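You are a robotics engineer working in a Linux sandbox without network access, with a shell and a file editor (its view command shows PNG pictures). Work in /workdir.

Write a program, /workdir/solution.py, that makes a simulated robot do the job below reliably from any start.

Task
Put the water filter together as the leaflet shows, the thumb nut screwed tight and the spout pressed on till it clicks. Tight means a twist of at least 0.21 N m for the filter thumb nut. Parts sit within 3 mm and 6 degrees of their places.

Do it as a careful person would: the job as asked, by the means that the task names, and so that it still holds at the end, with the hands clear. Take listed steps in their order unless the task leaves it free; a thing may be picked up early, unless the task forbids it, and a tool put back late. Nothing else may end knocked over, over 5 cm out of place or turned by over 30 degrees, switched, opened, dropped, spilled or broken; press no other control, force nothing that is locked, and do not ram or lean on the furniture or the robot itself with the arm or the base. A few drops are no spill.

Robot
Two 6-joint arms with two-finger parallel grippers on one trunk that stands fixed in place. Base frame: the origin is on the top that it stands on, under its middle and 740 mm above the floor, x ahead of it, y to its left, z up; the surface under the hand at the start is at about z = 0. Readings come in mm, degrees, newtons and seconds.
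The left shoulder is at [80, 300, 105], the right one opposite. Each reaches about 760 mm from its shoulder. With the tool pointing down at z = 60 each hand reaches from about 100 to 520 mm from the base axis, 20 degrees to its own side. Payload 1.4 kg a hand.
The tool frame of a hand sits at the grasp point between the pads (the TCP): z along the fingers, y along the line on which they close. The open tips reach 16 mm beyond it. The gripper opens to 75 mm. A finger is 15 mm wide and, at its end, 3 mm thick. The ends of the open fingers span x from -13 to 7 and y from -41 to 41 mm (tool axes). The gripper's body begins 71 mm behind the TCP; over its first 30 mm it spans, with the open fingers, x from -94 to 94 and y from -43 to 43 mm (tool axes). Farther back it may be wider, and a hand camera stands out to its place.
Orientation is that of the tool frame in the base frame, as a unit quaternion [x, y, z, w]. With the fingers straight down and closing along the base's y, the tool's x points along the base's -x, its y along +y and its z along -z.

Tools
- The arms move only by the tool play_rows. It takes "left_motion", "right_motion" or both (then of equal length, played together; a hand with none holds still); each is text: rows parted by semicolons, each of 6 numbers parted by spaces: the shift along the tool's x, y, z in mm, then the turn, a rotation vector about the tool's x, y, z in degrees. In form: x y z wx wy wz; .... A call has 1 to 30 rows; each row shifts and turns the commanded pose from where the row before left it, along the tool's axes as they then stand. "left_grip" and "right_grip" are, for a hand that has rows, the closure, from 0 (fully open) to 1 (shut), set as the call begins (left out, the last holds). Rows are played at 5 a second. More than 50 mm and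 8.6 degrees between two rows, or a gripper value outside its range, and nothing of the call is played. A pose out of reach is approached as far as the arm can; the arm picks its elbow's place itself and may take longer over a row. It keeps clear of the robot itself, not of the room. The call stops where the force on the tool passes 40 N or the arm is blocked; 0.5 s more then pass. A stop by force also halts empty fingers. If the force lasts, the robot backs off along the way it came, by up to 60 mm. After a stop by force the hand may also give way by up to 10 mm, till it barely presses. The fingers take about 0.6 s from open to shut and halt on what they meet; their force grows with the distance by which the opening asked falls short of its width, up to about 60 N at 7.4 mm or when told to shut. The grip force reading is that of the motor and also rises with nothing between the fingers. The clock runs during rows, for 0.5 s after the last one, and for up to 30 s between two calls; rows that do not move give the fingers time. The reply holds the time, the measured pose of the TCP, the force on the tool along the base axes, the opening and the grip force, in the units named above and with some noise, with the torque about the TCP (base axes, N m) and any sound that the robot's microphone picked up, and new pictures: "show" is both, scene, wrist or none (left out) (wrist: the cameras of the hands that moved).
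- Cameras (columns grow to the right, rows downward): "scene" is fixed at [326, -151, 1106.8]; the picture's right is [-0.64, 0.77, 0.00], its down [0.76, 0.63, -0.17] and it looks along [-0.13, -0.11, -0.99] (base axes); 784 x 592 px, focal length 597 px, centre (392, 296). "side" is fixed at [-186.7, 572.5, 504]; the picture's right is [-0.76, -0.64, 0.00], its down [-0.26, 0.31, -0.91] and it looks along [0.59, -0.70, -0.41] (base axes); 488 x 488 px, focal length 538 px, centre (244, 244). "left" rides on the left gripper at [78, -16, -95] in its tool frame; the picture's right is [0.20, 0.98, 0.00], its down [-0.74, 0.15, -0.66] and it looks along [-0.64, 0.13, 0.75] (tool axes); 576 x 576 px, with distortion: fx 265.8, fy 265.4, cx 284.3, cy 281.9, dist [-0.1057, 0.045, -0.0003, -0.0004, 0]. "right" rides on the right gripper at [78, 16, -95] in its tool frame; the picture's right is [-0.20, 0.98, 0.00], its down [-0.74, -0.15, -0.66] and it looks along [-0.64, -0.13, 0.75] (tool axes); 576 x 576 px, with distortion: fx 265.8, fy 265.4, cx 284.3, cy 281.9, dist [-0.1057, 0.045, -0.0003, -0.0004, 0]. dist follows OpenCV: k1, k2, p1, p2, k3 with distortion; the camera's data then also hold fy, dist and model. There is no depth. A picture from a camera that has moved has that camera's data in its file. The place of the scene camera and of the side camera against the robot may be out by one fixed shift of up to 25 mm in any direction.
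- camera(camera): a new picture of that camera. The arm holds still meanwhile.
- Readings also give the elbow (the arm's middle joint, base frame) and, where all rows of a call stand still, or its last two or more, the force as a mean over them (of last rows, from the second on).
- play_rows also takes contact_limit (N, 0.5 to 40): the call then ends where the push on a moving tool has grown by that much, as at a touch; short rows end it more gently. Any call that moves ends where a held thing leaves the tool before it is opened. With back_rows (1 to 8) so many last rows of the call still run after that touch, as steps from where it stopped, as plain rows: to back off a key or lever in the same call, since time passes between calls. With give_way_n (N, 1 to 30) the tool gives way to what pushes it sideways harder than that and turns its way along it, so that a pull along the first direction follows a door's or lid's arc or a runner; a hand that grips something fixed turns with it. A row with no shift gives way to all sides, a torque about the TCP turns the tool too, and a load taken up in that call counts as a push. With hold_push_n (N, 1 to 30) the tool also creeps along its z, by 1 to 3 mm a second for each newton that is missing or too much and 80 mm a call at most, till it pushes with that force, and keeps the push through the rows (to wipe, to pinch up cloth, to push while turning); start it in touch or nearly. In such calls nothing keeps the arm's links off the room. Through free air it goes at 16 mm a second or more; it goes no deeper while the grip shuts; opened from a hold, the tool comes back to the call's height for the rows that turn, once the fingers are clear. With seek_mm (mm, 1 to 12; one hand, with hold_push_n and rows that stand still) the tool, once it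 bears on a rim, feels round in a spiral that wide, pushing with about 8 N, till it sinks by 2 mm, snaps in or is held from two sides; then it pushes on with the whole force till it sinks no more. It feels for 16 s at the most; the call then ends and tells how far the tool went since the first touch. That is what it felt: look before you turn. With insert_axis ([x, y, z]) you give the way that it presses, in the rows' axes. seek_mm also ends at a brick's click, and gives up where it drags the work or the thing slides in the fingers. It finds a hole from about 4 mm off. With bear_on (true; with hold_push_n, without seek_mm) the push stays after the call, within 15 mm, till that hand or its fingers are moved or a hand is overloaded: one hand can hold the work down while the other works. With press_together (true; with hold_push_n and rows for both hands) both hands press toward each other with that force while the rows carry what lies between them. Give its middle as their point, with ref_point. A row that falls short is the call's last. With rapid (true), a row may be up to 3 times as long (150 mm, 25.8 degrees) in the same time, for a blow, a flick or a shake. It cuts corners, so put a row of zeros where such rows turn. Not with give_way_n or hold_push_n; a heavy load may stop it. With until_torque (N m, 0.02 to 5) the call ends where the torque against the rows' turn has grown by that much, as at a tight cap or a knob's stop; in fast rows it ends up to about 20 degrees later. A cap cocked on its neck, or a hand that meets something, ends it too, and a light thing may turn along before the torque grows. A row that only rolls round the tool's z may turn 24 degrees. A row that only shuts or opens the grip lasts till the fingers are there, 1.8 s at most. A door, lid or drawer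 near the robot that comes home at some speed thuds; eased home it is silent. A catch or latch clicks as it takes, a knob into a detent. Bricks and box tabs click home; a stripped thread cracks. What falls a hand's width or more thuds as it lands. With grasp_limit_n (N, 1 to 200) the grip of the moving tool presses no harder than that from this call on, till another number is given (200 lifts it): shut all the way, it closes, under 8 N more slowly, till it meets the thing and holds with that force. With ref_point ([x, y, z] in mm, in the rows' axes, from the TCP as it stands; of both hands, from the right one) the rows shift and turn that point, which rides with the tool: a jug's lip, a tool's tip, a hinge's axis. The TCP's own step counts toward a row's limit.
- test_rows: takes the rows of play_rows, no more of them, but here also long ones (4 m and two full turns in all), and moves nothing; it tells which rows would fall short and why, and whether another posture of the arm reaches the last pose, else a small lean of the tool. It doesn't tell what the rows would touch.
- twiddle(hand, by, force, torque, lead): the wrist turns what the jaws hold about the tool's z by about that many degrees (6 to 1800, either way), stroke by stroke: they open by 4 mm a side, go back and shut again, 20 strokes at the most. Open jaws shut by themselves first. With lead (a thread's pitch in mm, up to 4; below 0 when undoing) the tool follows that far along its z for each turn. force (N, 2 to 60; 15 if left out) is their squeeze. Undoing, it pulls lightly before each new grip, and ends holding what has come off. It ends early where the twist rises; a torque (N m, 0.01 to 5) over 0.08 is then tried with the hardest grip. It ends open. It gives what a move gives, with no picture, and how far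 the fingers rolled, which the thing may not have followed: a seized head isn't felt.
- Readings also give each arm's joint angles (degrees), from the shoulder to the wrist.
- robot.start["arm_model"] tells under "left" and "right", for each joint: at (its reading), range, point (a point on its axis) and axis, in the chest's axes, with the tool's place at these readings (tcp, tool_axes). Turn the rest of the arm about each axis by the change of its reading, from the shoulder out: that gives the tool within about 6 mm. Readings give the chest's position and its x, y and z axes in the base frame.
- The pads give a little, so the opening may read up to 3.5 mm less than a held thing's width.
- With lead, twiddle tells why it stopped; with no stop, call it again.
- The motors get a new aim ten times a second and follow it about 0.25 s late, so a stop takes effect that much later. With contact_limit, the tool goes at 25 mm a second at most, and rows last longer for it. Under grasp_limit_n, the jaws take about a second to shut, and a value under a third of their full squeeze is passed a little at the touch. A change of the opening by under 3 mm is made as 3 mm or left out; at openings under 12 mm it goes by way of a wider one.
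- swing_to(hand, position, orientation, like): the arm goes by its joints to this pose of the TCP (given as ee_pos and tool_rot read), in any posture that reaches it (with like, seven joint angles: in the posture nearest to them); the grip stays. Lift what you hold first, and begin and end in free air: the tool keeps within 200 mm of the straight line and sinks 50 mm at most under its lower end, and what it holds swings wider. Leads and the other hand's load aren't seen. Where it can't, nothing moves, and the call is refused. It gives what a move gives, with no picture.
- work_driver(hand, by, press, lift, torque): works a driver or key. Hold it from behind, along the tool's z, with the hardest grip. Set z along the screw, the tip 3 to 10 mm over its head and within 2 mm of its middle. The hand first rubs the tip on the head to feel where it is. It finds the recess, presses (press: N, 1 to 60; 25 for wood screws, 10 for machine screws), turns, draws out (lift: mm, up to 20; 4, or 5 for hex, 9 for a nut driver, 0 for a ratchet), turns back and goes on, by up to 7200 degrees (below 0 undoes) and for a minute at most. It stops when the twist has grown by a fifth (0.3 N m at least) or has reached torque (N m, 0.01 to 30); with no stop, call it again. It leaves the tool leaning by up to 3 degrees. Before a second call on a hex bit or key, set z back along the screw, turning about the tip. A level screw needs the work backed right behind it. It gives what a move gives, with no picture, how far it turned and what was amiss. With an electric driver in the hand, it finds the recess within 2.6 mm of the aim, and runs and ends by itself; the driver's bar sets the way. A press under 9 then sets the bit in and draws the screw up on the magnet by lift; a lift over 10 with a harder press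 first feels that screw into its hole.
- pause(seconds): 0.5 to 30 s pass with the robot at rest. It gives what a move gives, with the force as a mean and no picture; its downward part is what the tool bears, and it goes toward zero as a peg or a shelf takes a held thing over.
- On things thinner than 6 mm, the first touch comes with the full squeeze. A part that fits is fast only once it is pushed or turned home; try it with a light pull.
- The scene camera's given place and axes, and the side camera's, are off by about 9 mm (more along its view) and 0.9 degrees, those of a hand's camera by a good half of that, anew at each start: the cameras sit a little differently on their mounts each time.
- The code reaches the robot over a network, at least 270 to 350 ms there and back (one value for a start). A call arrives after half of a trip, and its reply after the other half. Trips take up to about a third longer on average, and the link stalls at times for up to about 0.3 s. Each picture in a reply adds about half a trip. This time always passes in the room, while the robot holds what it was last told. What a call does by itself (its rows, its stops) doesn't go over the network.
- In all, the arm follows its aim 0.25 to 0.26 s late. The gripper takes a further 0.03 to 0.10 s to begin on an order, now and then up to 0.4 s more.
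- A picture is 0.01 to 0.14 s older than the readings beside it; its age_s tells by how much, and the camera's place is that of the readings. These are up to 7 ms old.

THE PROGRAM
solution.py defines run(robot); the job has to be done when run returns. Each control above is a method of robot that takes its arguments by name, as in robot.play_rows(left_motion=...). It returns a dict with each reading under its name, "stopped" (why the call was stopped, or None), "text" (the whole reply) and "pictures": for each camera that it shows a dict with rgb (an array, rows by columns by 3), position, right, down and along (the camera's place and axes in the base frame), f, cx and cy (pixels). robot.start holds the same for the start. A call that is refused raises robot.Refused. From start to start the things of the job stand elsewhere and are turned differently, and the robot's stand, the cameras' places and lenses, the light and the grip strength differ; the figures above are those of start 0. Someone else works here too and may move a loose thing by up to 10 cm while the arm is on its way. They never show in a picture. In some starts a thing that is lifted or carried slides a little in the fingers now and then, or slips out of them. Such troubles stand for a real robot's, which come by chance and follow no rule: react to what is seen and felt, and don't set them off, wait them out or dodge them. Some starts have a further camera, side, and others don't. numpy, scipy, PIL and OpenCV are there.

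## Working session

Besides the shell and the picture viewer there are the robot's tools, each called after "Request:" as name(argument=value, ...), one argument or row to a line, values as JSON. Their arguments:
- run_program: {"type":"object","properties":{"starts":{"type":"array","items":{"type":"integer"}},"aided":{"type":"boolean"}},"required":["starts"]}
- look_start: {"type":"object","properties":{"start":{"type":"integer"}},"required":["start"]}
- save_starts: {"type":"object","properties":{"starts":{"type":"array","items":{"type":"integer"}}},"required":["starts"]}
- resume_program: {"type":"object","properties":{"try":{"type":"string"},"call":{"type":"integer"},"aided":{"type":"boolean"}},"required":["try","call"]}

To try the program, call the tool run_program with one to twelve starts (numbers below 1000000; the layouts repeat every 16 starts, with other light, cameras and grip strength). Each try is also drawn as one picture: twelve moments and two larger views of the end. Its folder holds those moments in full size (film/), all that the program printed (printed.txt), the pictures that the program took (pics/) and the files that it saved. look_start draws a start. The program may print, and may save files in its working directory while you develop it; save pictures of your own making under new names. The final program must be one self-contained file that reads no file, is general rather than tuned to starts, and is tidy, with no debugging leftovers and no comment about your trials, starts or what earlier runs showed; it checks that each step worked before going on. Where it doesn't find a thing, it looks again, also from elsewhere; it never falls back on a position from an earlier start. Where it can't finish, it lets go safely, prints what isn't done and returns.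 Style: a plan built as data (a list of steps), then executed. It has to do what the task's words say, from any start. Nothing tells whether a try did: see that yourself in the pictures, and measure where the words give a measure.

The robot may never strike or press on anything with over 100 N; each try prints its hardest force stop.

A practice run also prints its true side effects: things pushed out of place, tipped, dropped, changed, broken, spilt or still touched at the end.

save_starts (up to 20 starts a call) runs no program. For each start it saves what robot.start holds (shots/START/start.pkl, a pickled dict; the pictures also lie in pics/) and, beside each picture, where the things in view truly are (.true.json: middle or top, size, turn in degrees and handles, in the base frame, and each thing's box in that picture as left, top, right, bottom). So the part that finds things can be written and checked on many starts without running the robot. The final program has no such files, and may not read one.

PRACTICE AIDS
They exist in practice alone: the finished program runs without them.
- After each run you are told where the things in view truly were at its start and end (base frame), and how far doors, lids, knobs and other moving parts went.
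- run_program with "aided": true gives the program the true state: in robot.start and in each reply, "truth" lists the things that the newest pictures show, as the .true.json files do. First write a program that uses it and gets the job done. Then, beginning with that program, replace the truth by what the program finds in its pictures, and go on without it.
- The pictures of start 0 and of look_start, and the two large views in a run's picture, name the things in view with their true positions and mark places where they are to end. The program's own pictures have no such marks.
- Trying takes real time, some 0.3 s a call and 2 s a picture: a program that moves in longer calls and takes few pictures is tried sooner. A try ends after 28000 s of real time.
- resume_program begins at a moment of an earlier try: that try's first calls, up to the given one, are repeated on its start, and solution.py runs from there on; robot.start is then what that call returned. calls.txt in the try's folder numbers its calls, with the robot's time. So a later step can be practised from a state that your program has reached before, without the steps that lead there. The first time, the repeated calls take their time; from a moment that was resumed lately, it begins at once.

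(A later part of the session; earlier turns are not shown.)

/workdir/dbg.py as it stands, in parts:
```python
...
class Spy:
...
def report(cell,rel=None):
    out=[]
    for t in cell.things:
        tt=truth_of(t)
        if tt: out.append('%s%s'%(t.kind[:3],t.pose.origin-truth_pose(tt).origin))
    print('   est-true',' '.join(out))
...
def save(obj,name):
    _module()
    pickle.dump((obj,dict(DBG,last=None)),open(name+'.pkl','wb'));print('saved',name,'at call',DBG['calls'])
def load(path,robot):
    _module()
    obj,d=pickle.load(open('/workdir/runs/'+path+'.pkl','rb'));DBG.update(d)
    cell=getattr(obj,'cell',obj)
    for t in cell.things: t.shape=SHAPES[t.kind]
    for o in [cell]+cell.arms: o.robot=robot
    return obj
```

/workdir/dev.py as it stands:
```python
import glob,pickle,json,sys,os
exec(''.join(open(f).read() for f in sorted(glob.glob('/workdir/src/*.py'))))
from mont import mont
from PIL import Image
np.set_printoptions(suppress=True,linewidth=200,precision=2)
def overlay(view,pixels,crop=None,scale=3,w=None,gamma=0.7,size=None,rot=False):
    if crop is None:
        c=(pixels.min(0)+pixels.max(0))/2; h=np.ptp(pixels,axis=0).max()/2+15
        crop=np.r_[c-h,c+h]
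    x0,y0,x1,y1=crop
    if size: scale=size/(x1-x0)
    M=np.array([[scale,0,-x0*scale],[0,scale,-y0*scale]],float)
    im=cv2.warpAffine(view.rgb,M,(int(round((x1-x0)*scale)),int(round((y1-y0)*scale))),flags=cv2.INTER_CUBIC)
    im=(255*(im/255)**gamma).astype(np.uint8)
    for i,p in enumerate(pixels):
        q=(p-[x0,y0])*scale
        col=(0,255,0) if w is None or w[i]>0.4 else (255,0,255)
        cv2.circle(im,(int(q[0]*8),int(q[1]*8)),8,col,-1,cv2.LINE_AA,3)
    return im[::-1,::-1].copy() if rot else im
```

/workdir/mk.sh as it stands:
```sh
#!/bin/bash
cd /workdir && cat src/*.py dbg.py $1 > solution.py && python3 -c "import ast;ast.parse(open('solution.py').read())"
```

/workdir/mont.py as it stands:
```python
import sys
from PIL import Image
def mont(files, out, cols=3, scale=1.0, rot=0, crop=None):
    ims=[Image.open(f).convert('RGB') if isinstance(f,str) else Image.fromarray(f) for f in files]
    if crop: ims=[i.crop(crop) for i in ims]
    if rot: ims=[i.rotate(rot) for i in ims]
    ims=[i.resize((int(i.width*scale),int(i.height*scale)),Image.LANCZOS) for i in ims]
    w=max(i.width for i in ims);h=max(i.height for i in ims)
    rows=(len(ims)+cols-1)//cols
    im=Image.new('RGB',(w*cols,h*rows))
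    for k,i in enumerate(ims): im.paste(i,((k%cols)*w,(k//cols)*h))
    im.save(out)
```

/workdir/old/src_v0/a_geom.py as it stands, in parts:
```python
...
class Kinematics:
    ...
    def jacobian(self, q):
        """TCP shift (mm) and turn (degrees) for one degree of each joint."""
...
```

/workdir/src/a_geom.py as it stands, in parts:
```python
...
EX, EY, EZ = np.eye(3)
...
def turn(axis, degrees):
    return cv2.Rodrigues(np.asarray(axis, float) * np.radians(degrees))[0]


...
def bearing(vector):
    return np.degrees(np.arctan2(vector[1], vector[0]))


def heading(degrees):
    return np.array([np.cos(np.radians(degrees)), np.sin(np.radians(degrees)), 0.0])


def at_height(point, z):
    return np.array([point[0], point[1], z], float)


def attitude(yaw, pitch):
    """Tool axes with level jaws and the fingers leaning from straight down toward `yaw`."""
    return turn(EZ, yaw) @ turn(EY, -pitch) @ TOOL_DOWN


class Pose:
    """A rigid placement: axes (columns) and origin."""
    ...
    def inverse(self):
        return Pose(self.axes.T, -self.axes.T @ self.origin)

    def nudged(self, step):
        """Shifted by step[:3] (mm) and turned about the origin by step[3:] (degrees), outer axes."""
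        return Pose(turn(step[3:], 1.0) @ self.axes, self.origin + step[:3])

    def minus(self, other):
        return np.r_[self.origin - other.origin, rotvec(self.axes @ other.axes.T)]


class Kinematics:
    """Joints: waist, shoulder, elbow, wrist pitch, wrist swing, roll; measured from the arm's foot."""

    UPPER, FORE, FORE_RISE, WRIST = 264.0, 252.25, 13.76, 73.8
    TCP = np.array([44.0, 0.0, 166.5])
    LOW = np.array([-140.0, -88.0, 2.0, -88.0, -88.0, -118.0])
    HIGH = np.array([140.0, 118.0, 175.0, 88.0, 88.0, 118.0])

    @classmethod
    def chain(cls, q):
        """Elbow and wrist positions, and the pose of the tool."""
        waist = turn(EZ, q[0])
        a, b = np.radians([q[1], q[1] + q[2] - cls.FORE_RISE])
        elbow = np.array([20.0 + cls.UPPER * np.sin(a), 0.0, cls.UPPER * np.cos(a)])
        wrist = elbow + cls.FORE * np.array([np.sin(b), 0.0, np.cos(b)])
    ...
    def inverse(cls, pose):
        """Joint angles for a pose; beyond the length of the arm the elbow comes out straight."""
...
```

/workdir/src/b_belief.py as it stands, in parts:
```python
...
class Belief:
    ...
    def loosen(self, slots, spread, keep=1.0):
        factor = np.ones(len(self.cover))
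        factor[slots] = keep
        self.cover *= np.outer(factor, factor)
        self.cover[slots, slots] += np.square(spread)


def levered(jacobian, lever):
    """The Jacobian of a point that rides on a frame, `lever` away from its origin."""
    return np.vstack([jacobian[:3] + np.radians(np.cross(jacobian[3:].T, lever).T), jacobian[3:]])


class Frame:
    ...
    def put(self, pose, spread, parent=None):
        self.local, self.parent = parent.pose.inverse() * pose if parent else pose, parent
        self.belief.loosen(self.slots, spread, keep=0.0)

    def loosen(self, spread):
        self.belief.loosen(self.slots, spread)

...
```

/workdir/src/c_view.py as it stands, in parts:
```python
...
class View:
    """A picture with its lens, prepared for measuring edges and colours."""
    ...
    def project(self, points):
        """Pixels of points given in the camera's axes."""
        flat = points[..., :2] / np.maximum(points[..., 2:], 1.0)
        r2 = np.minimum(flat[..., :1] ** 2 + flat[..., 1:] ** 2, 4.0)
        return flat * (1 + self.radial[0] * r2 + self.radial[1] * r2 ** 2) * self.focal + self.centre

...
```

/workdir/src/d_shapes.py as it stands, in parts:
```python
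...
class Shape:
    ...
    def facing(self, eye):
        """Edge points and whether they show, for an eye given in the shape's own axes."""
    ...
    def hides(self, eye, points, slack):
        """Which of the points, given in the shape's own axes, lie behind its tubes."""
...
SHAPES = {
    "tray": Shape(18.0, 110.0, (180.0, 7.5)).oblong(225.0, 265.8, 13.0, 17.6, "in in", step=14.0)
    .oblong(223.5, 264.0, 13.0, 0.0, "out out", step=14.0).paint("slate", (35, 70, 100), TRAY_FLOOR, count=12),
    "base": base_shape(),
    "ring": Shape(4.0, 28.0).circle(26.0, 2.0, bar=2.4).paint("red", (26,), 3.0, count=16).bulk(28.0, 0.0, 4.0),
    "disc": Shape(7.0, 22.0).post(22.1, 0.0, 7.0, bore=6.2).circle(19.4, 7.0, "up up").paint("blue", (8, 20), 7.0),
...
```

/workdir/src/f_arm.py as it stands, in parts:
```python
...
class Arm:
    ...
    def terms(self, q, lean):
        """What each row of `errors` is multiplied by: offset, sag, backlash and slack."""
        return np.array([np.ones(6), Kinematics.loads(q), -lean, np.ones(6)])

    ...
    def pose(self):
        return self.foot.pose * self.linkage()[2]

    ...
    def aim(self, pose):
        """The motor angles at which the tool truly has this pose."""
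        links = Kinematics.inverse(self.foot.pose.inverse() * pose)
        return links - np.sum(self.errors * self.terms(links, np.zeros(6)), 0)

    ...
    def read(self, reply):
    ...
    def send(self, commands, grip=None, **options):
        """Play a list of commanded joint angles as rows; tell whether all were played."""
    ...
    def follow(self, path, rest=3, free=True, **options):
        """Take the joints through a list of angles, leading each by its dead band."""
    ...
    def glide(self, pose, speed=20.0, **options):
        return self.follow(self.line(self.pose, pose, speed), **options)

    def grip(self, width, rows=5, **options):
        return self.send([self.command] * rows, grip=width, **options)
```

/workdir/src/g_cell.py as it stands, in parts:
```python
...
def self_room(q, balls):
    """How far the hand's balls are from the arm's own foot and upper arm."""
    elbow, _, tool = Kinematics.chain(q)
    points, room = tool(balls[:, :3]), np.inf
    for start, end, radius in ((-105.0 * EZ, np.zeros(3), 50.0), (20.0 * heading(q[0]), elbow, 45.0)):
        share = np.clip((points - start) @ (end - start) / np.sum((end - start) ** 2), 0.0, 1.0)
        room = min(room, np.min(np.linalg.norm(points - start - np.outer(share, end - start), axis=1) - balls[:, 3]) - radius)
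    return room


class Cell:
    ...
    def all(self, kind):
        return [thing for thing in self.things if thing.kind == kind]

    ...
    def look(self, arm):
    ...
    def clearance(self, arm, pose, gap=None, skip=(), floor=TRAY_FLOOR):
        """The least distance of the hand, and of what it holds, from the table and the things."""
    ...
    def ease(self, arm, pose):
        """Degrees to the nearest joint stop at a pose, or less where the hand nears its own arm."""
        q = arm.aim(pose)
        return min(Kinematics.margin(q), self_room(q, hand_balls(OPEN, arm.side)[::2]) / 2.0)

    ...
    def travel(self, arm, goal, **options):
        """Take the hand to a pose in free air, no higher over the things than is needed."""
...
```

```bash
cd /workdir && python3 - <<'E'
def sub(f,a,b,n=1):
    s=open(f).read(); assert s.count(a)>=1,(f,a); open(f,'w').write(s.replace(a,b) if n==0 else s.replace(a,b,n))
sub('src/g_cell.py','(-105.0 * EZ, np.zeros(3), 50.0), (20.0 * heading(q[0]), elbow, 45.0)','(-105.0 * EZ, np.zeros(3), 58.0), (20.0 * heading(q[0]), elbow, 50.0)')
sub('src/a_geom.py','HIGH = np.array([140.0, 118.0, 175.0,','HIGH = np.array([140.0, 118.0, 160.0,')
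E
cat > x3.py <<'E'
PINCH=np.array([-2.0,0.0,11.0])
def hand_at(point,axes): return Pose(axes,point-axes@PINCH)
def up(pose,dz): return Pose(pose.axes,pose.origin+dz*EZ)
def err(arm,goal,tag=''):
    print('  ',tag,'err',np.round(arm.pose.minus(goal),1),'q',np.round(arm.q-arm.aim(goal),2).tolist(),'F',arm.force)
def best_yaw(cell,arm,make,skip=(),gap=None):
    best=None
    for aside in sorted(range(-110,111,10),key=abs):
        poses=make(bearing(make(0)[0].origin-arm.stand)+aside)
        sc=min(min(cell.ease(arm,p),8.0,cell.clearance(arm,p,gap,skip)*2) for p in poses)-abs(aside)/40
        if best is None or sc>best[0]: best=(sc,poses,aside)
    print('   yaw',best[0],best[2])
    return best[1]
def pick(cell,arm,thing,z,pitch,width,force):
    make=lambda yaw:[hand_at(thing.pose.origin+z*EZ,attitude(yaw,pitch))]
    axes=best_yaw(cell,arm,make,[thing],width+16)[0].axes
    goal=lambda:hand_at(thing.pose.origin+z*EZ,axes)
    cell.travel(arm,up(goal(),60),grip=width+16);cell.look(arm);err(arm,up(goal(),60),'hover')
    arm.glide(up(goal(),18));cell.look(arm);err(arm,up(goal(),18),'near')
    arm.glide(goal(),8);err(arm,goal(),'at')
    arm.grip(0,rows=8,grasp_limit_n=force);err(arm,goal(),'shut');print('gap',arm.gap,arm.reply[arm.name+'_finger_force'])
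    thing.put(thing.pose,[1.5,1.5,1.5,2,3,2],arm);arm.held=thing
    arm.glide(up(arm.pose,50));cell.look(arm)
    print('in hand',thing.local(z*EZ),'tilt',np.degrees(thing.pose.axes[:2,2]))
def over(cell,arm,z,yaw=None):
    """tool pose with the held thing upright on the rod's axis at height z"""
    t=arm.held;ax=t.pose.axes[:,2]
    R=turn(np.cross(ax,EZ),np.degrees(1.0))@t.pose.axes
    if yaw is not None: R=turn(EZ,yaw-bearing(-arm.pose.axes[:,0]))@R
    return Pose(R,cell.all('base')[0].pose([0,0,z]))*t.local.inverse()
def off(cell,arm,tag=''):
    t=arm.held;b=cell.all('base')[0]
    J=t.jacobian()[:3]-levered(b.jacobian(),t.pose.origin-b.pose.origin)[:3]
    R=turn(EZ,arm.q[0]).T
    print('  ',tag,'part',np.round(R@(t.pose.origin-b.pose.origin),2).tolist(),'sd',np.round(np.sqrt(np.diag(R@J@cell.belief.cover@J.T@R.T)),2).tolist(),'tilt',R[:2,:2]@np.degrees(t.pose.axes[:2,2]),'F',arm.force)
def run(robot):
    robot=Spy(robot);cell=load('010_start0/s1',robot)
    arm=cell.arms[1];base=cell.all('base')[0]
    disc=min(cell.all('disc'),key=lambda t:np.linalg.norm(t.pose.origin-base.pose.origin))
    pick(cell,arm,disc,3.5,20,44,15)
    save(cell,'s2')
    yaw=bearing(base.pose.origin-arm.stand)
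    cell.travel(arm,over(cell,arm,192,yaw));off(cell,arm,'arrive')
    disc.loosen([.5,.3,.5,.5,2,.5]);cell.look(arm);off(cell,arm,'seen')
    save(cell,'s3')
    for k in range(3):
        arm.glide(over(cell,arm,170),8);off(cell,arm,'low');cell.look(arm);off(cell,arm,'seen')
        arm.glide(over(cell,arm,185),8);off(cell,arm,'high')
    for z in (170,155,140,128,110,90):
        arm.glide(over(cell,arm,z),6);off(cell,arm,'z%d'%z);cell.look(arm);off(cell,arm,'seen')
        if z==140: save(cell,'s4')
        if disc.pose.origin[2]>z+5: break
    arm.grip(62);arm.held=None;disc.put(Pose(None,base.pose([0,0,22])),[.5,.5,3,1,1,0],base)
    arm.glide(up(arm.pose,110));cell.look(arm)
    report(cell)
E
./mk.sh x3.py
```

```text
(no output)
```

Request:
resume_program(
  try="010_start0",
  call=23,
  aided=true,
)

```text
start 0: the program ran to its end; ended at 145 s after 34 calls; force stops 0; side effects: none; picture: runs/011_start0/film.png
truly, at the start (base frame, mm): filter base middle [348.0, -243.0, 82.0], turned -57.0 degrees; seal ring middle [220.0, 124.0, 15.0], turned -89.0 degrees; strainer disc middle [260.0, -472.0, 17.0], turned -90.0 degrees; carbon cartridge middle [380.0, -540.0, 21.0], turned -90.0 degrees; strainer disc middle [260.0, -540.0, 17.0], turned -90.0 degrees; resin cartridge middle [380.0, -608.0, 21.0], turned -90.0 degrees; strainer disc middle [260.0, -608.0, 17.0], turned -90.0 degrees; mineral cartridge middle [380.0, -472.0, 21.0], turned -90.0 degrees; filter sleeve middle [380.0, 127.0, 64.0], turned -89.0 degrees; filter lid middle [296.0, 70.0, 14.0], turned -89.0 degrees; filter thumb nut middle [222.0, 14.0, 16.0], turned -89.0 degrees; filter spout middle [360.0, 12.0, 66.0], turned -179.0 degrees; cartridge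 tray middle [330.0, -540.0, 9.0], turned -90.0 degrees; small washing tub middle [315.0, -780.0, 45.0], turned -90.0 degrees; small yellow t-shirt middle [326.0, -788.0, 36.0], its own corners (two of the hem, then the upper outer ends) [[301.0, -836.0, 5.0], [309.0, -768.0, 5.0], [294.0, -704.0, 5.0], [367.0, -833.0, 5.0]], the middle of its top edge [344.0, -728.0, 40.0], 19% lying open; housing tray middle [296.0, 70.0, 10.0], turned -89.0 degrees
truly, at the end (base frame, mm): filter base middle [348.0, -243.0, 82.0], turned -57.0 degrees; seal ring middle [220.0, 124.0, 15.0], turned -89.0 degrees; strainer disc middle [337.0, -226.0, 26.0], turned -36.0 degrees; carbon cartridge middle [379.0, -540.0, 21.0], turned -91.0 degrees; strainer disc middle [259.0, -537.0, 17.0], turned -91.0 degrees; resin cartridge middle [377.0, -608.0, 21.0], turned -91.0 degrees; strainer disc middle [257.0, -605.0, 17.0], turned -91.0 degrees; mineral cartridge middle [380.0, -472.0, 21.0], turned -91.0 degrees; filter sleeve middle [380.0, 127.0, 64.0], turned -89.0 degrees; filter lid middle [296.0, 70.0, 14.0], turned -89.0 degrees; filter thumb nut middle [222.0, 14.0, 16.0], turned -89.0 degrees; filter spout middle [360.0, 12.0, 66.0], turned -179.0 degrees; filter leaflet middle [598.0, -326.0, 133.0], turned -90.0 degrees; housing tray middle [296.0, 70.0, 10.0], turned -89.0 degrees; cartridge tray middle [329.0, -539.0, 9.0], turned -91.0 degrees
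38 r jump [-0.1  0.2  0.   0.  -0.   0.1] tr9 tr10 ba8 mi8 DI5 sp10
   seen part [-0.41, 2.5, 170.18] sd [1.16, 0.42, 0.85] tilt [ 0.2 -0.5] F [4.3 0.9 2.9]
   high part [-0.29, 0.56, 184.53] sd [1.22, 0.53, 0.9] tilt [ 0.1 -0.5] F [-4.2  0.2 -3.6]
   low part [-0.12, 2.83, 169.97] sd [1.22, 0.51, 0.9] tilt [ 0.2 -0.5] F [ 3.3 -0.2  2.4]
   look 15 c41 r jump [ 0.2 -0.4  0.  -0.1 -0.1 -0. ] tr9 tr10 ba8 mi9 DI5 sp9
   seen part [0.0, 2.36, 169.96] sd [1.15, 0.42, 0.85] tilt [ 0.1 -0.5] F [ 3.6 -0.3  2.2]
   high part [0.79, 0.41, 185.56] sd [1.22, 0.58, 0.89] tilt [-0.1 -0.4] F [-3.6  0.1 -3.5]
   z170 part [0.28, 2.53, 169.8] sd [1.22, 0.51, 0.89] tilt [-0.1 -0.5] F [3.7 0.2 3.5]
   look 16 c44 r jump [-0.1 -0.1 -0.1 -0.1 -0.   0.1] tr9 tr10 ba8 mi9 DI5 sp10
   seen part [0.2, 2.42, 169.72] sd [1.15, 0.42, 0.84] tilt [-0.1 -0.4] F [2.5 0.2 2. ]
   z155 part [0.32, 0.53, 154.94] sd [1.2, 0.57, 0.87] tilt [-0.2 -0.4] F [4.4 2.1 2.2]
   look 17 c46 r jump [ 0.  -0.  -0.1  0.  -0.  -0.1] tr9 ba7 di6 sp10
   seen part [0.54, 0.62, 154.72] sd [0.92, 0.28, 0.6] tilt [-2.  -0.4] F [3.4 2.1 2.9]
   z140 part [0.64, 2.24, 139.87] sd [0.93, 0.4, 0.67] tilt [-0.2 -0.3] F [ 0.1 -0.8  2.4]
   look 18 c48 r jump [ 0.2 -0.2 -0.  -0.  -0.  -0. ] tr9 ba7 di6 sp9
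   seen part [0.72, 2.0, 139.88] sd [0.78, 0.23, 0.55] tilt [-0.3 -0.2] F [-0.5 -1.9  1.1]
saved s4 at call 48
   z128 part [0.72, -0.02, 129.12] sd [0.84, 0.35, 0.58] tilt [-0.2 -0.2] F [1.4 0.7 2.3]
   look 19 c50 r jump [-0.1  0.1 -0.1 -0.   0.   0. ] tr9 ba8 di6 sp9
   seen part [0.54, 0.12, 129.16] sd [0.7, 0.21, 0.5] tilt [-0.1 -0.2] F [1.4 2.5 2.1]
   z110 part [0.77, 1.1, 109.58] sd [0.79, 0.33, 0.55] tilt [-0.1 -0.2] F [ 2.1 -1.   1.8]
   look 20 c52 r jump [ 0.1 -0.3 -0.  -0.  -0.  -0. ] tr9 ba6 DI5 sp9
   seen part [0.73, 0.84, 109.53] sd [0.69, 0.21, 0.5] tilt [-0.1 -0.2] F [ 2.1 -0.6  1.4]
   z90 part [0.29, 0.62, 89.47] sd [0.79, 0.27, 0.54] tilt [-0.  -0.1] F [0.2 0.3 1.8]
   look 21 c54 r jump [ 0.  -0.1 -0.  -0.  -0.  -0. ] tr10 ba7 di6 sp9
   seen part [0.35, 0.53, 89.47] sd [0.61, 0.18, 0.44] tilt [-0.1 -0. ] F [-0.1 -0.5  1.1]
   look 22 c57 r jump [-0.3  0.2  0.1 -0.1  0.   0.1] tr8 tr10 ba8 mi9 di8 sl7 sp9
   est-true tra[10.3  2.7  0.3] tra[12.  -1.2  0.2] bas[10.5  1.4  0.1] rin[11.1  2.9  0.2] res[14.8 -1.6 -0.2] lid[11.2  3.4 -0.3] min[12.1  0.4  0.1] dis[10.8  1.1  0.2] dis[13.7 -3.9 -0.2] dis[12.2 -3.1 -0. ] car[13.  -0.9 -0. ] nut[11.2  2.6  0. ] sle[10.7  1.1 -0. ] spo[10.4  1.  -0.1]
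```

```bash
cd /workdir && head -24 runs/011_start0/printed.txt | cut -c1-220; python3 - <<'E'
from dev import *
fs=sorted(glob.glob('runs/011_start0/o*.jpg'))
print(fs)
mont([fs[i] for i in (1,2,3,4,8,12)],'v/a.png',3,0.55)
E
```

```text
   yaw 8.0 0
   look 9 c25 r jump [-0.9  1.  -0.9  0.  -0.1 -0. ] tr7 re10 mi9 di9 di9 di9 ca9
   hover err [ 0.3  1.3 -1.1  0.3 -0.2  0.1] q [0.15, -0.02, 0.35, -0.27, 0.61, -0.12] F [-0.6 -0.7  2.4]
   look 10 c27 r jump [ 0.1  0.  -0.3  0.  -0.  -0. ] tr8 re10 mi10 di7 di8 ca9
   near err [ 1.   0.5 -0.2  0.1 -0.5  0.1] q [0.02, -0.1, 0.28, -0.46, 0.43, 0.02] F [-0.5 -0.7  1.9]
   at err [ 0.4  0.8  0.3  0.3 -0.2  0.1] q [-0.15, 0.02, -0.0, 0.04, 0.44, -0.03] F [ 1.1 -0.4  3.2]
   shut err [-0.2  0.6 -1.1  0.2  0.2  1.1] q [-0.02, 0.27, 0.06, -0.05, 0.52, 1.09] F [-0.4  1.   3.5]
gap 45.1 11.1
   look 11 c31 r jump [ 0.6 -0.1  0.4 -0.1  0.   0.3] tr7 re8 mi8 di6 di6 di7 ca9
in hand [-3.   0.2 10.9] tilt [ 0.4 -1.4]
saved s2 at call 31
   arrive part [-0.1, 1.57, 192.23] sd [1.3, 0.82, 0.92] tilt [-0.  -0.8] F [-3.1 -1.9 -3.4]
   look 12 c33 r jump [ 0.6  2.1 -0.3  0.   0.1 -0. ] tr9 tr10 ba7 mi8 DI5 sp9
   seen part [-0.04, 1.9, 191.93] sd [1.19, 0.45, 0.89] tilt [ 0.  -0.9] F [-3.7 -1.8 -4.2]
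saved s3 at call 33
   low part [-0.14, 3.16, 168.84] sd [1.24, 0.48, 0.94] tilt [ 0.2 -0.8] F [3.1 0.2 3.5]
   look 13 c35 r jump [ 0.2 -0.2  0.1  0.  -0.1 -0.1] tr9 tr10 ba7 mi8 DI5 sp9
   seen part [0.04, 2.98, 169.02] sd [1.16, 0.43, 0.86] tilt [ 0.2 -0.8] F [ 4.3 -1.   2.5]
   high part [0.03, 2.25, 185.25] sd [1.23, 0.46, 0.9] tilt [-0.1 -0.5] F [-3.6 -1.2 -3.9]
   low part [-0.43, 2.18, 170.13] sd [1.23, 0.48, 0.91] tilt [ 0.2 -0.6] F [3.8 0.2 3.3]
   look 14 c38 r jump [-0.1  0.2  0.   0.  -0.   0.1] tr9 tr10 ba8 mi8 DI5 sp10
   seen part [-0.41, 2.5, 170.18] sd [1.16, 0.42, 0.85] tilt [ 0.2 -0.5] F [4.3 0.9 2.9]
   high part [-0.29, 0.56, 184.53] sd [1.22, 0.53, 0.9] tilt [ 0.1 -0.5] F [-4.2  0.2 -3.6]
   low part [-0.12, 2.83, 169.97] sd [1.22, 0.51, 0.9] tilt [ 0.2 -0.5] F [ 3.3 -0.2  2.4]
['runs/011_start0/o009_r.jpg', 'runs/011_start0/o010_r.jpg', 'runs/011_start0/o011_r.jpg', 'runs/011_start0/o012_r.jpg', 'runs/011_start0/o013_r.jpg', 'runs/011_start0/o014_r.jpg', 'runs/011_start0/o015_r.jpg', 'runs/011_start0/o016_r.jpg', 'runs/011_start0/o017_r.jpg', 'runs/011_start0/o018_r.jpg', 'runs/011_start0/o019_r.jpg', 'runs/011_start0/o020_r.jpg', 'runs/011_start0/o021_r.jpg', 'runs/011_start0/o022_r.jpg']
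```

View /workdir/v/a.png

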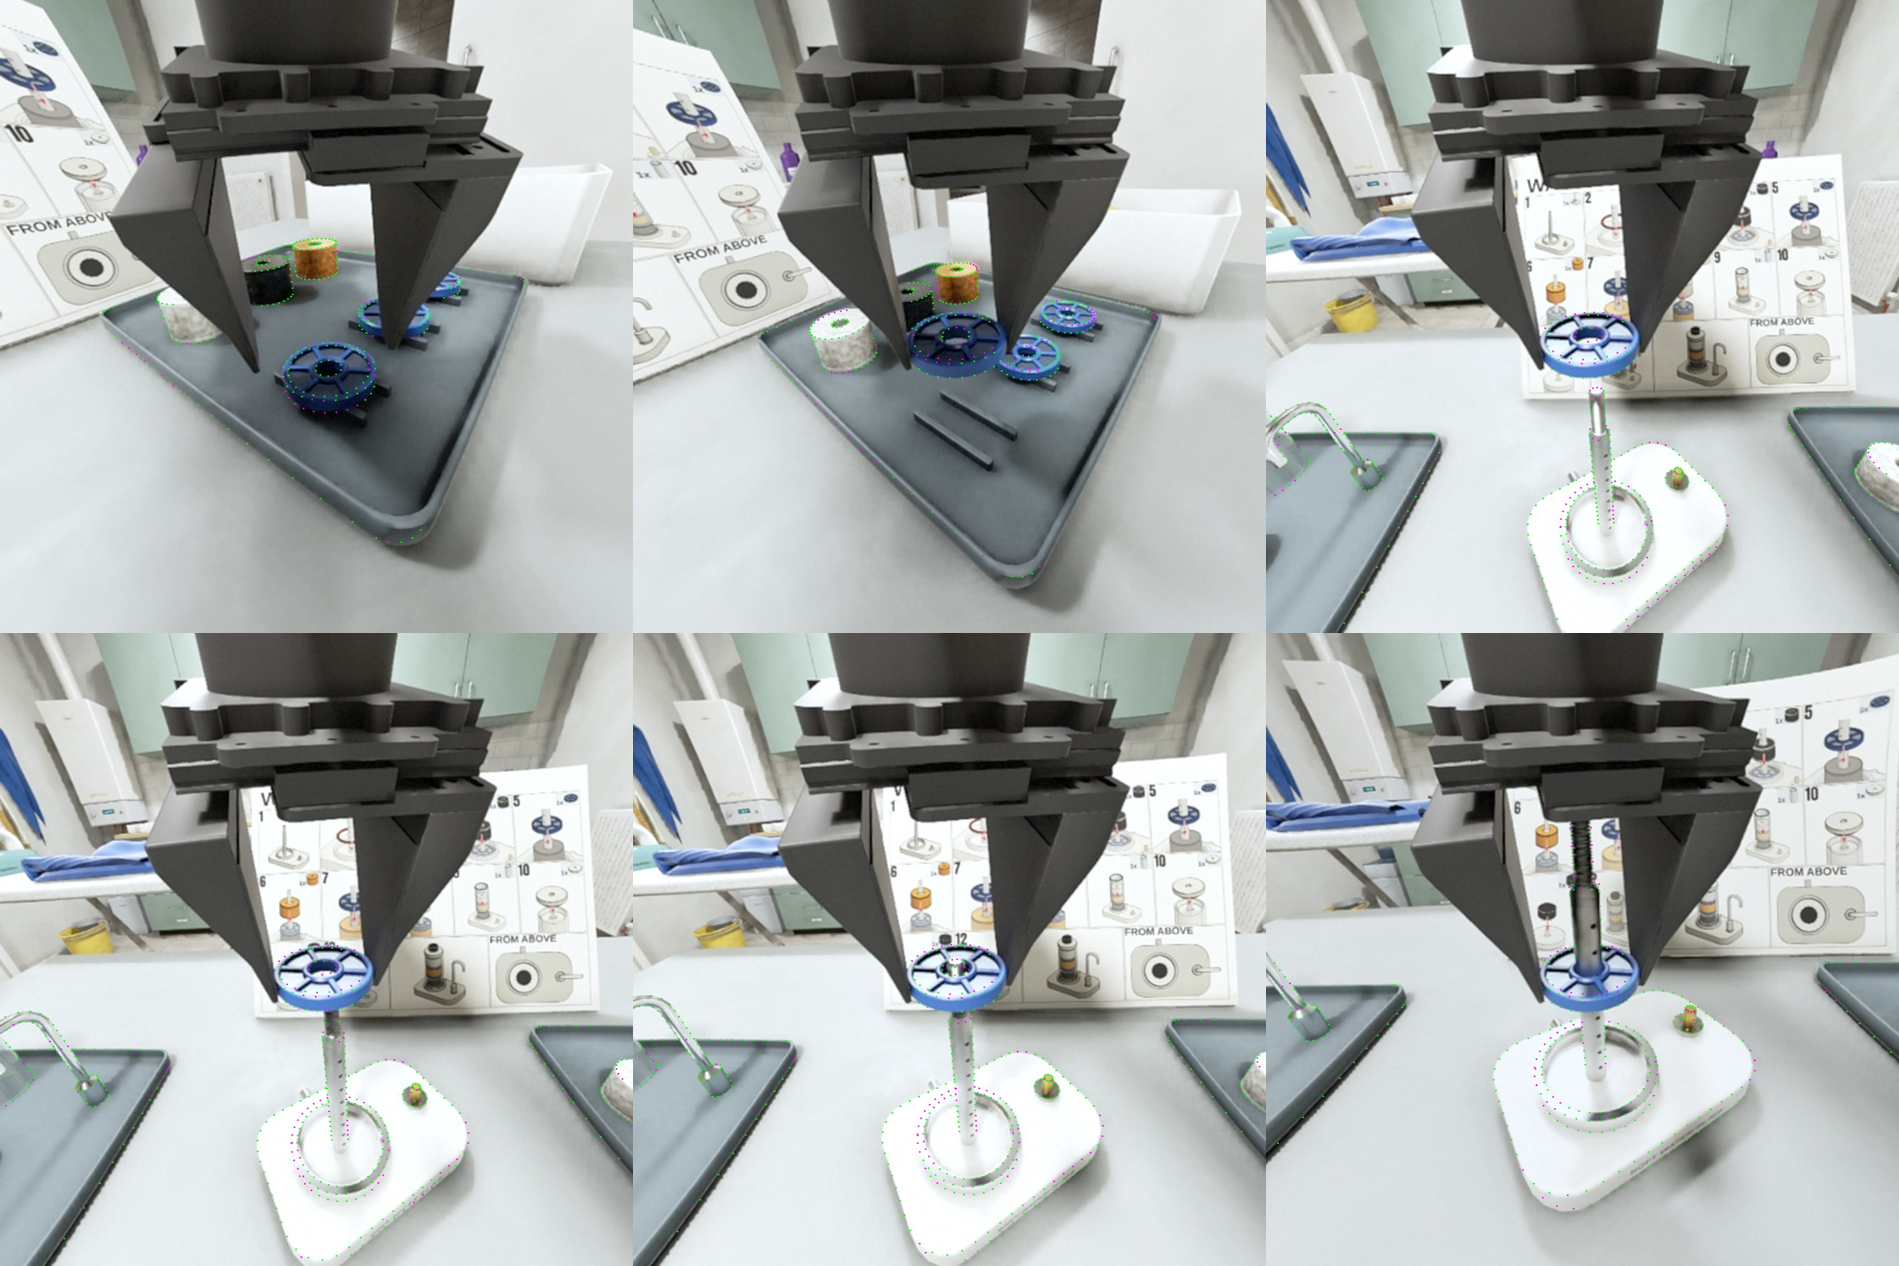

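```bash
cd /workdir && cat >> dev.py <<'E'
class Still:
    def __init__(s,p): s.pose=p
    def jacobian(s): return np.zeros((6,1))
def loadview(f):
    pic,ax,o,op,things,truth=pickle.load(open(f,'rb'))
    v=View(pic,Still(Pose(ax,o)));v.open=op.astype(np.float32)
    return v,[(k,Pose(a,p),fd) for k,a,p,fd in things],truth
def zoomthing(f,kind,size=600,pick=0,shape=None,dots=True,gamma=0.8):
    v,T,_=loadview(f);c=sorted([p for k,p,_ in T if k==kind],key=lambda p:np.linalg.norm(p.origin-v.eye.origin))[pick]
    sh=shape or SHAPES[kind];pts,fa=sh.facing(c.inverse()(v.eye.origin));fa&=~sh.hides(c.inverse()(v.eye.origin),pts,-.7)
    px=v.project(v.eye.inverse()(c(pts[fa])))
    cc=(px.min(0)+px.max(0))/2;h=np.ptp(px,axis=0).max()/2+12
    return overlay(v,px if dots else px[:0],np.r_[cc-h,cc+h],size=size,rot=True,gamma=gamma)
E
python3 - <<'E'
from dev import *
R='runs/011_start0/v%03d.pkl'
mont([zoomthing(R%10,'disc'),zoomthing(R%13,'disc'),zoomthing(R%18,'disc'),zoomthing(R%22,'base',gamma=1.5),zoomthing(R%13,'base',gamma=1.5),zoomthing(R%11,'mineral cartridge',gamma=1.3)],'v/a.png',3)
E
cat > x4.py <<'E'
def run(robot):
    robot=Spy(robot);cell=load('011_start0/s3',robot)
    arm=cell.arms[1];rng=np.random.default_rng(0);home=arm.pose
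    np.set_printoptions(precision=2)
    def links(): return arm.q+np.sum(arm.errors*arm.terms(arm.q,arm.lean),0)
    for trial in range(5):
        goal=home.nudged(np.r_[rng.normal(size=2)*3,0,rng.normal(size=3)])
        want=Kinematics.inverse(arm.foot.pose.inverse()*goal);bias=np.zeros(6)
        for k in range(3):
            q=arm.aim(goal)+bias
            back=arm.aim(Pose(goal.axes,goal.origin+10*EZ))-arm.aim(goal);back[[0,4,5]]=[1.0,-1.5,1.5]
            arm.follow([q+back*s for s in (1,1,1,.7,.45,.25,.1,0)],free=False)
            e=links()-want;bias-=e
            print(trial,k,e,arm.pose.minus(goal)[:3],arm.command-arm.q)
    print(arm.play.T)
    for j in (0,4,5):
        out=[]
        q0=arm.q.copy();c=arm.command.copy();s=np.sign(c[j]-q0[j])
        for k in range(16):
            c[j]+=0.08*s;arm.send([c.copy()]*2);out.append(s*(arm.q[j]-q0[j]))
        print(j,np.array(out))
E
./mk.sh x4.py
```

```text
(no output)
```

View /workdir/v/a.png

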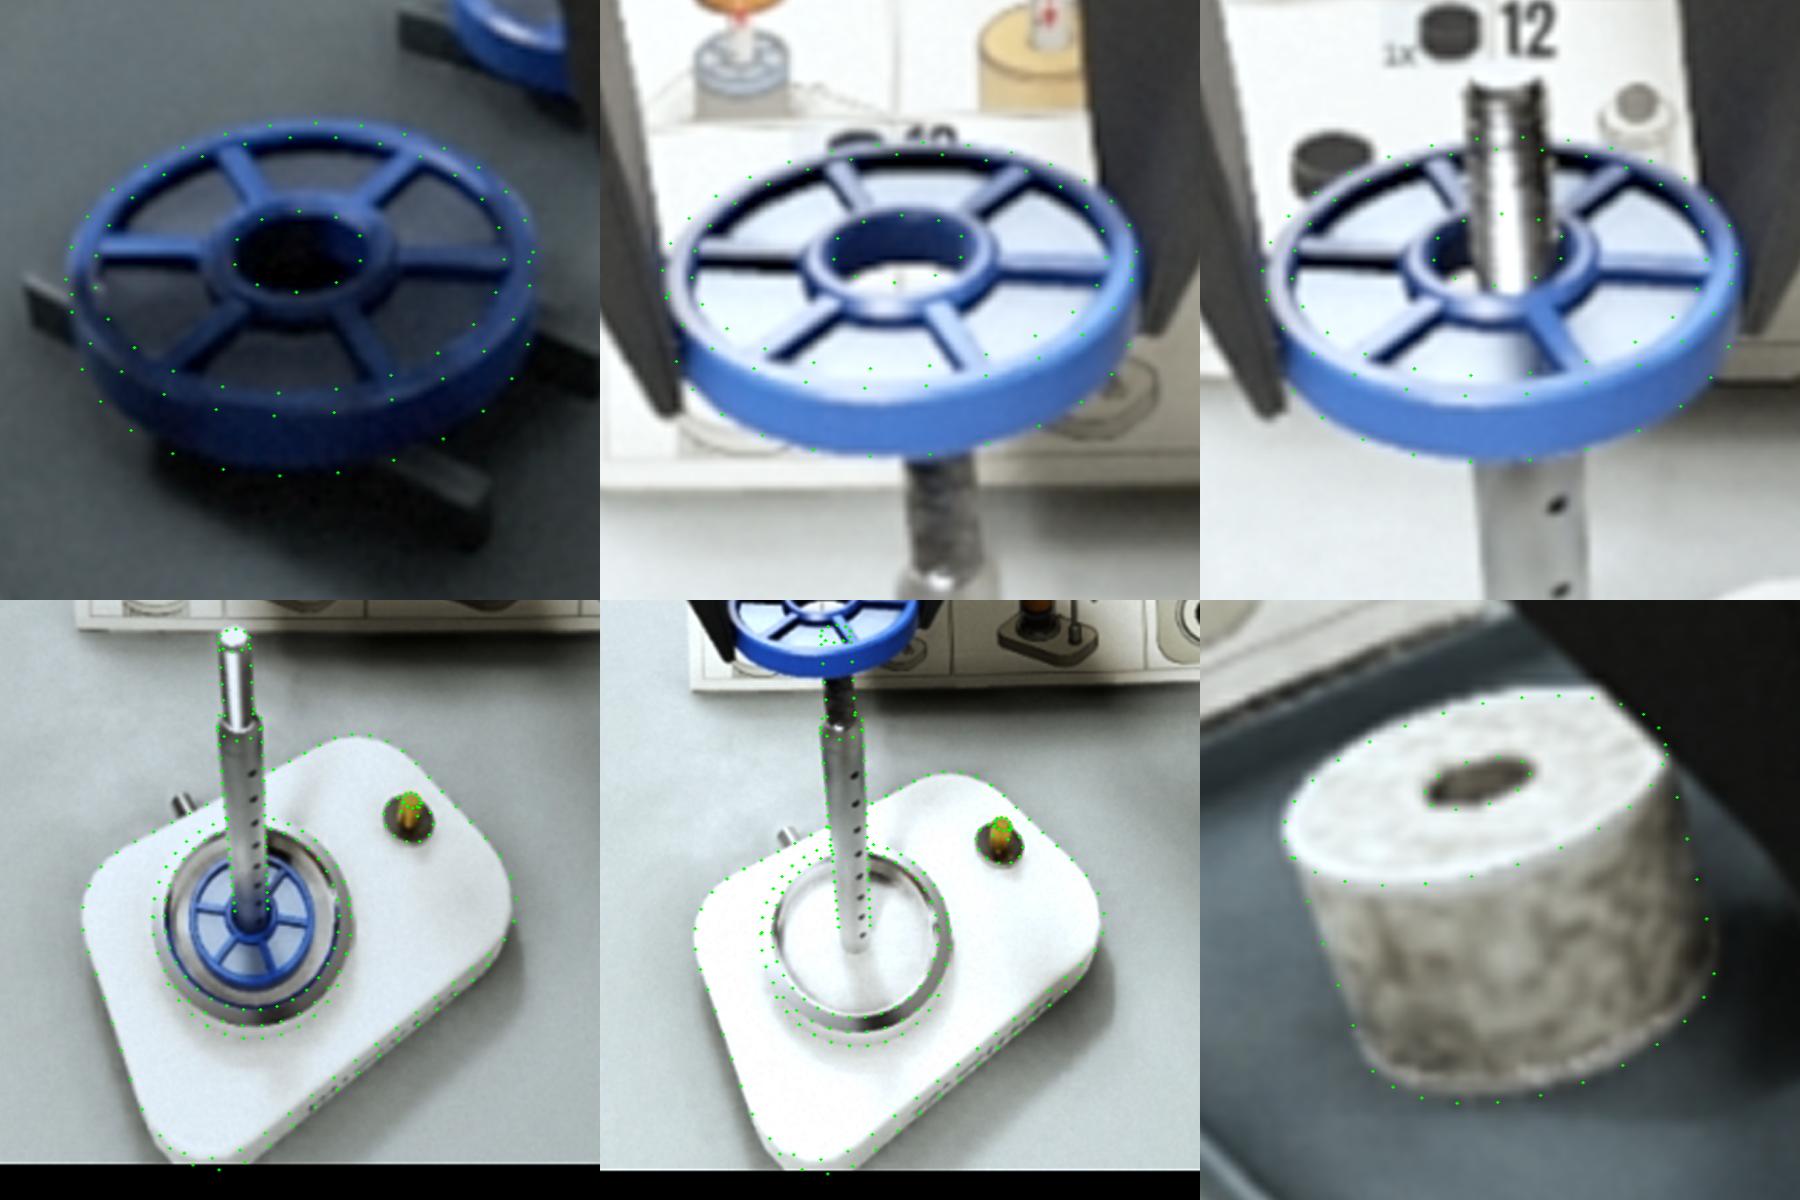

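Request:
resume_program(
  try="011_start0",
  call=33,
)

```text
start 0: the program ran to its end; ended at 202 s after 63 calls; force stops 0; side effects: wf strainer0 is still touched; picture: runs/012_start0/film.png
truly, at the start (base frame, mm): filter base middle [348.0, -243.0, 82.0], turned -57.0 degrees; seal ring middle [220.0, 124.0, 15.0], turned -89.0 degrees; strainer disc middle [260.0, -472.0, 17.0], turned -90.0 degrees; carbon cartridge middle [380.0, -540.0, 21.0], turned -90.0 degrees; strainer disc middle [260.0, -540.0, 17.0], turned -90.0 degrees; resin cartridge middle [380.0, -608.0, 21.0], turned -90.0 degrees; strainer disc middle [260.0, -608.0, 17.0], turned -90.0 degrees; mineral cartridge middle [380.0, -472.0, 21.0], turned -90.0 degrees; filter sleeve middle [380.0, 127.0, 64.0], turned -89.0 degrees; filter lid middle [296.0, 70.0, 14.0], turned -89.0 degrees; filter thumb nut middle [222.0, 14.0, 16.0], turned -89.0 degrees; filter spout middle [360.0, 12.0, 66.0], turned -179.0 degrees; cartridge tray middle [330.0, -540.0, 9.0], turned -90.0 degrees; small washing tub middle [315.0, -780.0, 45.0], turned -90.0 degrees; small yellow t-shirt middle [326.0, -788.0, 36.0], its own corners (two of the hem, then the upper outer ends) [[301.0, -836.0, 5.0], [309.0, -768.0, 5.0], [294.0, -704.0, 5.0], [367.0, -833.0, 5.0]], the middle of its top edge [344.0, -728.0, 40.0], 19% lying open; housing tray middle [296.0, 70.0, 10.0], turned -89.0 degrees
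truly, at the end (base frame, mm): filter base middle [348.0, -243.0, 82.0], turned -57.0 degrees; seal ring middle [220.0, 124.0, 15.0], turned -89.0 degrees; strainer disc middle [334.0, -223.0, 194.0], turned -37.0 degrees; carbon cartridge middle [379.0, -540.0, 21.0], turned -91.0 degrees; strainer disc middle [259.0, -537.0, 17.0], turned -91.0 degrees; resin cartridge middle [377.0, -608.0, 21.0], turned -91.0 degrees; strainer disc middle [257.0, -605.0, 17.0], turned -91.0 degrees; mineral cartridge middle [380.0, -472.0, 21.0], turned -91.0 degrees; filter sleeve middle [380.0, 127.0, 64.0], turned -89.0 degrees; filter lid middle [296.0, 70.0, 14.0], turned -89.0 degrees; filter thumb nut middle [222.0, 14.0, 16.0], turned -89.0 degrees; filter spout middle [360.0, 12.0, 66.0], turned -179.0 degrees; filter leaflet middle [598.0, -326.0, 133.0], turned -90.0 degrees; housing tray middle [296.0, 70.0, 10.0], turned -89.0 degrees; cartridge tray middle [329.0, -539.0, 9.0], turned -91.0 degrees
0 0 [-0.26  0.16 -0.02  0.07  0.27  0.3 ] [ 0.22 -0.74 -0.66] [-0.34 -1.38  0.94 -1.46  0.83 -1.08]
0 1 [-0.12  0.02  0.05 -0.09  0.15 -0.17] [ 0.27  0.04 -0.24] [-0.4  -1.36  0.89 -1.31  1.09 -0.92]
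0 2 [-0.05 -0.12  0.13 -0.1   0.03  0.03] [-0.09 -0.21 -0.01] [-0.43 -1.22  0.75 -1.2   1.06 -0.96]
1 0 [-0.19  0.17 -0.01  0.07  0.13 -0.16] [ 0.16 -0.44 -0.79] [-0.68 -1.3   0.88 -1.32  1.37 -0.63]
1 1 [-0.29 -0.12 -0.07  0.04  0.22  0.41] [ 0.12 -1.16  0.91] [-0.27 -1.18  0.96 -1.36  0.8  -1.08]
1 2 [ 0.19  0.1  -0.07  0.13 -0.16 -0.13] [-0.31  0.53 -0.25] [-0.58 -1.33  1.03 -1.52  1.32 -0.91]
2 0 [-0.47  0.09  0.13 -0.03  0.67  0.2 ] [ 0.03 -0.58 -1.08] [-0.4  -1.31  0.79 -1.36  0.83 -1.  ]
2 1 [-0.18  0.01 -0.24  0.13  0.21  0.12] [ 0.23 -0.34  0.99] [-0.22 -1.31  1.03 -1.49  0.62 -1.11]
2 2 [ 0.22 -0.01  0.11 -0.03 -0.58 -0.15] [-0.08 -0.51 -0.39] [-0.44 -1.29  0.88 -1.4   1.21 -0.95]
3 0 [-0.25  0.08 -0.1   0.21  0.29  0.35] [-0.26 -0.77 -0.03] [-0.34 -1.28  1.   -1.59  0.81 -1.18]
3 1 [-0.13  0.18 -0.08  0.11  0.23  0.03] [ 0.07  0.02 -0.54] [-0.37 -1.48  1.08 -1.67  0.85 -1.17]
3 2 [ 0.09 -0.59  0.68 -0.49 -0.18 -0.3 ] [-0.91 -0.1  -0.25] [-0.58 -0.82  0.38 -1.08  1.17 -0.86]
4 0 [-0.71  0.15  0.01  0.14  0.66  0.37] [ 0.19 -1.94 -0.85] [-0.17 -1.37  0.91 -1.52  0.71 -1.15]
4 1 [ 0.1  -0.05  0.01  0.01  0.07 -0.08] [-0.37  0.71  0.18] [-0.27 -1.29  0.91 -1.49  0.77 -1.07]
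4 2 [ 0.08 -0.   -0.02  0.09  0.03  0.18] [-0.4   0.26  0.04] [-0.33 -1.29  0.93 -1.6   0.74 -1.27]
[[ 0.07 -0.13 -0.2   0.01  0.57  0.04]
 [ 0.66  0.99  1.08  1.25  0.54  0.82]]
0 [-0.    0.04  0.06  0.06  0.17  0.42  0.42  0.43  0.43  0.76  0.76  0.85  0.85  1.14  1.14  1.14]
4 [0.   0.   0.   0.45 0.45 0.45 0.44 0.69 0.69 0.68 0.68 0.9  0.89 0.89 0.89 1.27]
5 [0.02 0.02 0.02 0.02 0.03 0.03 0.03 0.03 0.03 0.03 0.5  0.65 0.65 0.65 0.65 0.73]
```

```bash
cd /workdir && python3 - <<'E'
from dev import *
R='runs/010_start0/v%03d.pkl'
def ribs(f,kind,dx,L,pick=0):
    v,T,_=loadview(f);c=sorted([p for k,p,_ in T if k==kind],key=lambda p:np.linalg.norm(p.origin-v.eye.origin))[pick]
    tr=min([p for k,p,_ in T if k=='tray'],key=lambda p:np.linalg.norm(p.origin-c.origin))
    P=Pose(tr.axes,at_height(c.origin,0))
    pts=np.array([[s*dx+e,y,13] for s in(-1,1) for e in(-1.5,1.5) for y in np.linspace(-L,L,9)])
    px=v.project(v.eye.inverse()(P(pts)));cc=(px.min(0)+px.max(0))/2;h=np.ptp(px,axis=0).max()/2+18
    return overlay(v,px,np.r_[cc-h,cc+h],size=500,rot=True,gamma=.6)
mont([ribs(R%1,'ring',10,34),ribs(R%2,'ring',10,34),ribs(R%3,'ring',10,34),ribs('runs/011_start0/v009.pkl','disc',10,28),ribs('runs/011_start0/v010.pkl','disc',10,28),ribs(R%5,'disc',10,28)],'v/a.png',3)
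E
```

```text
(no output)
```

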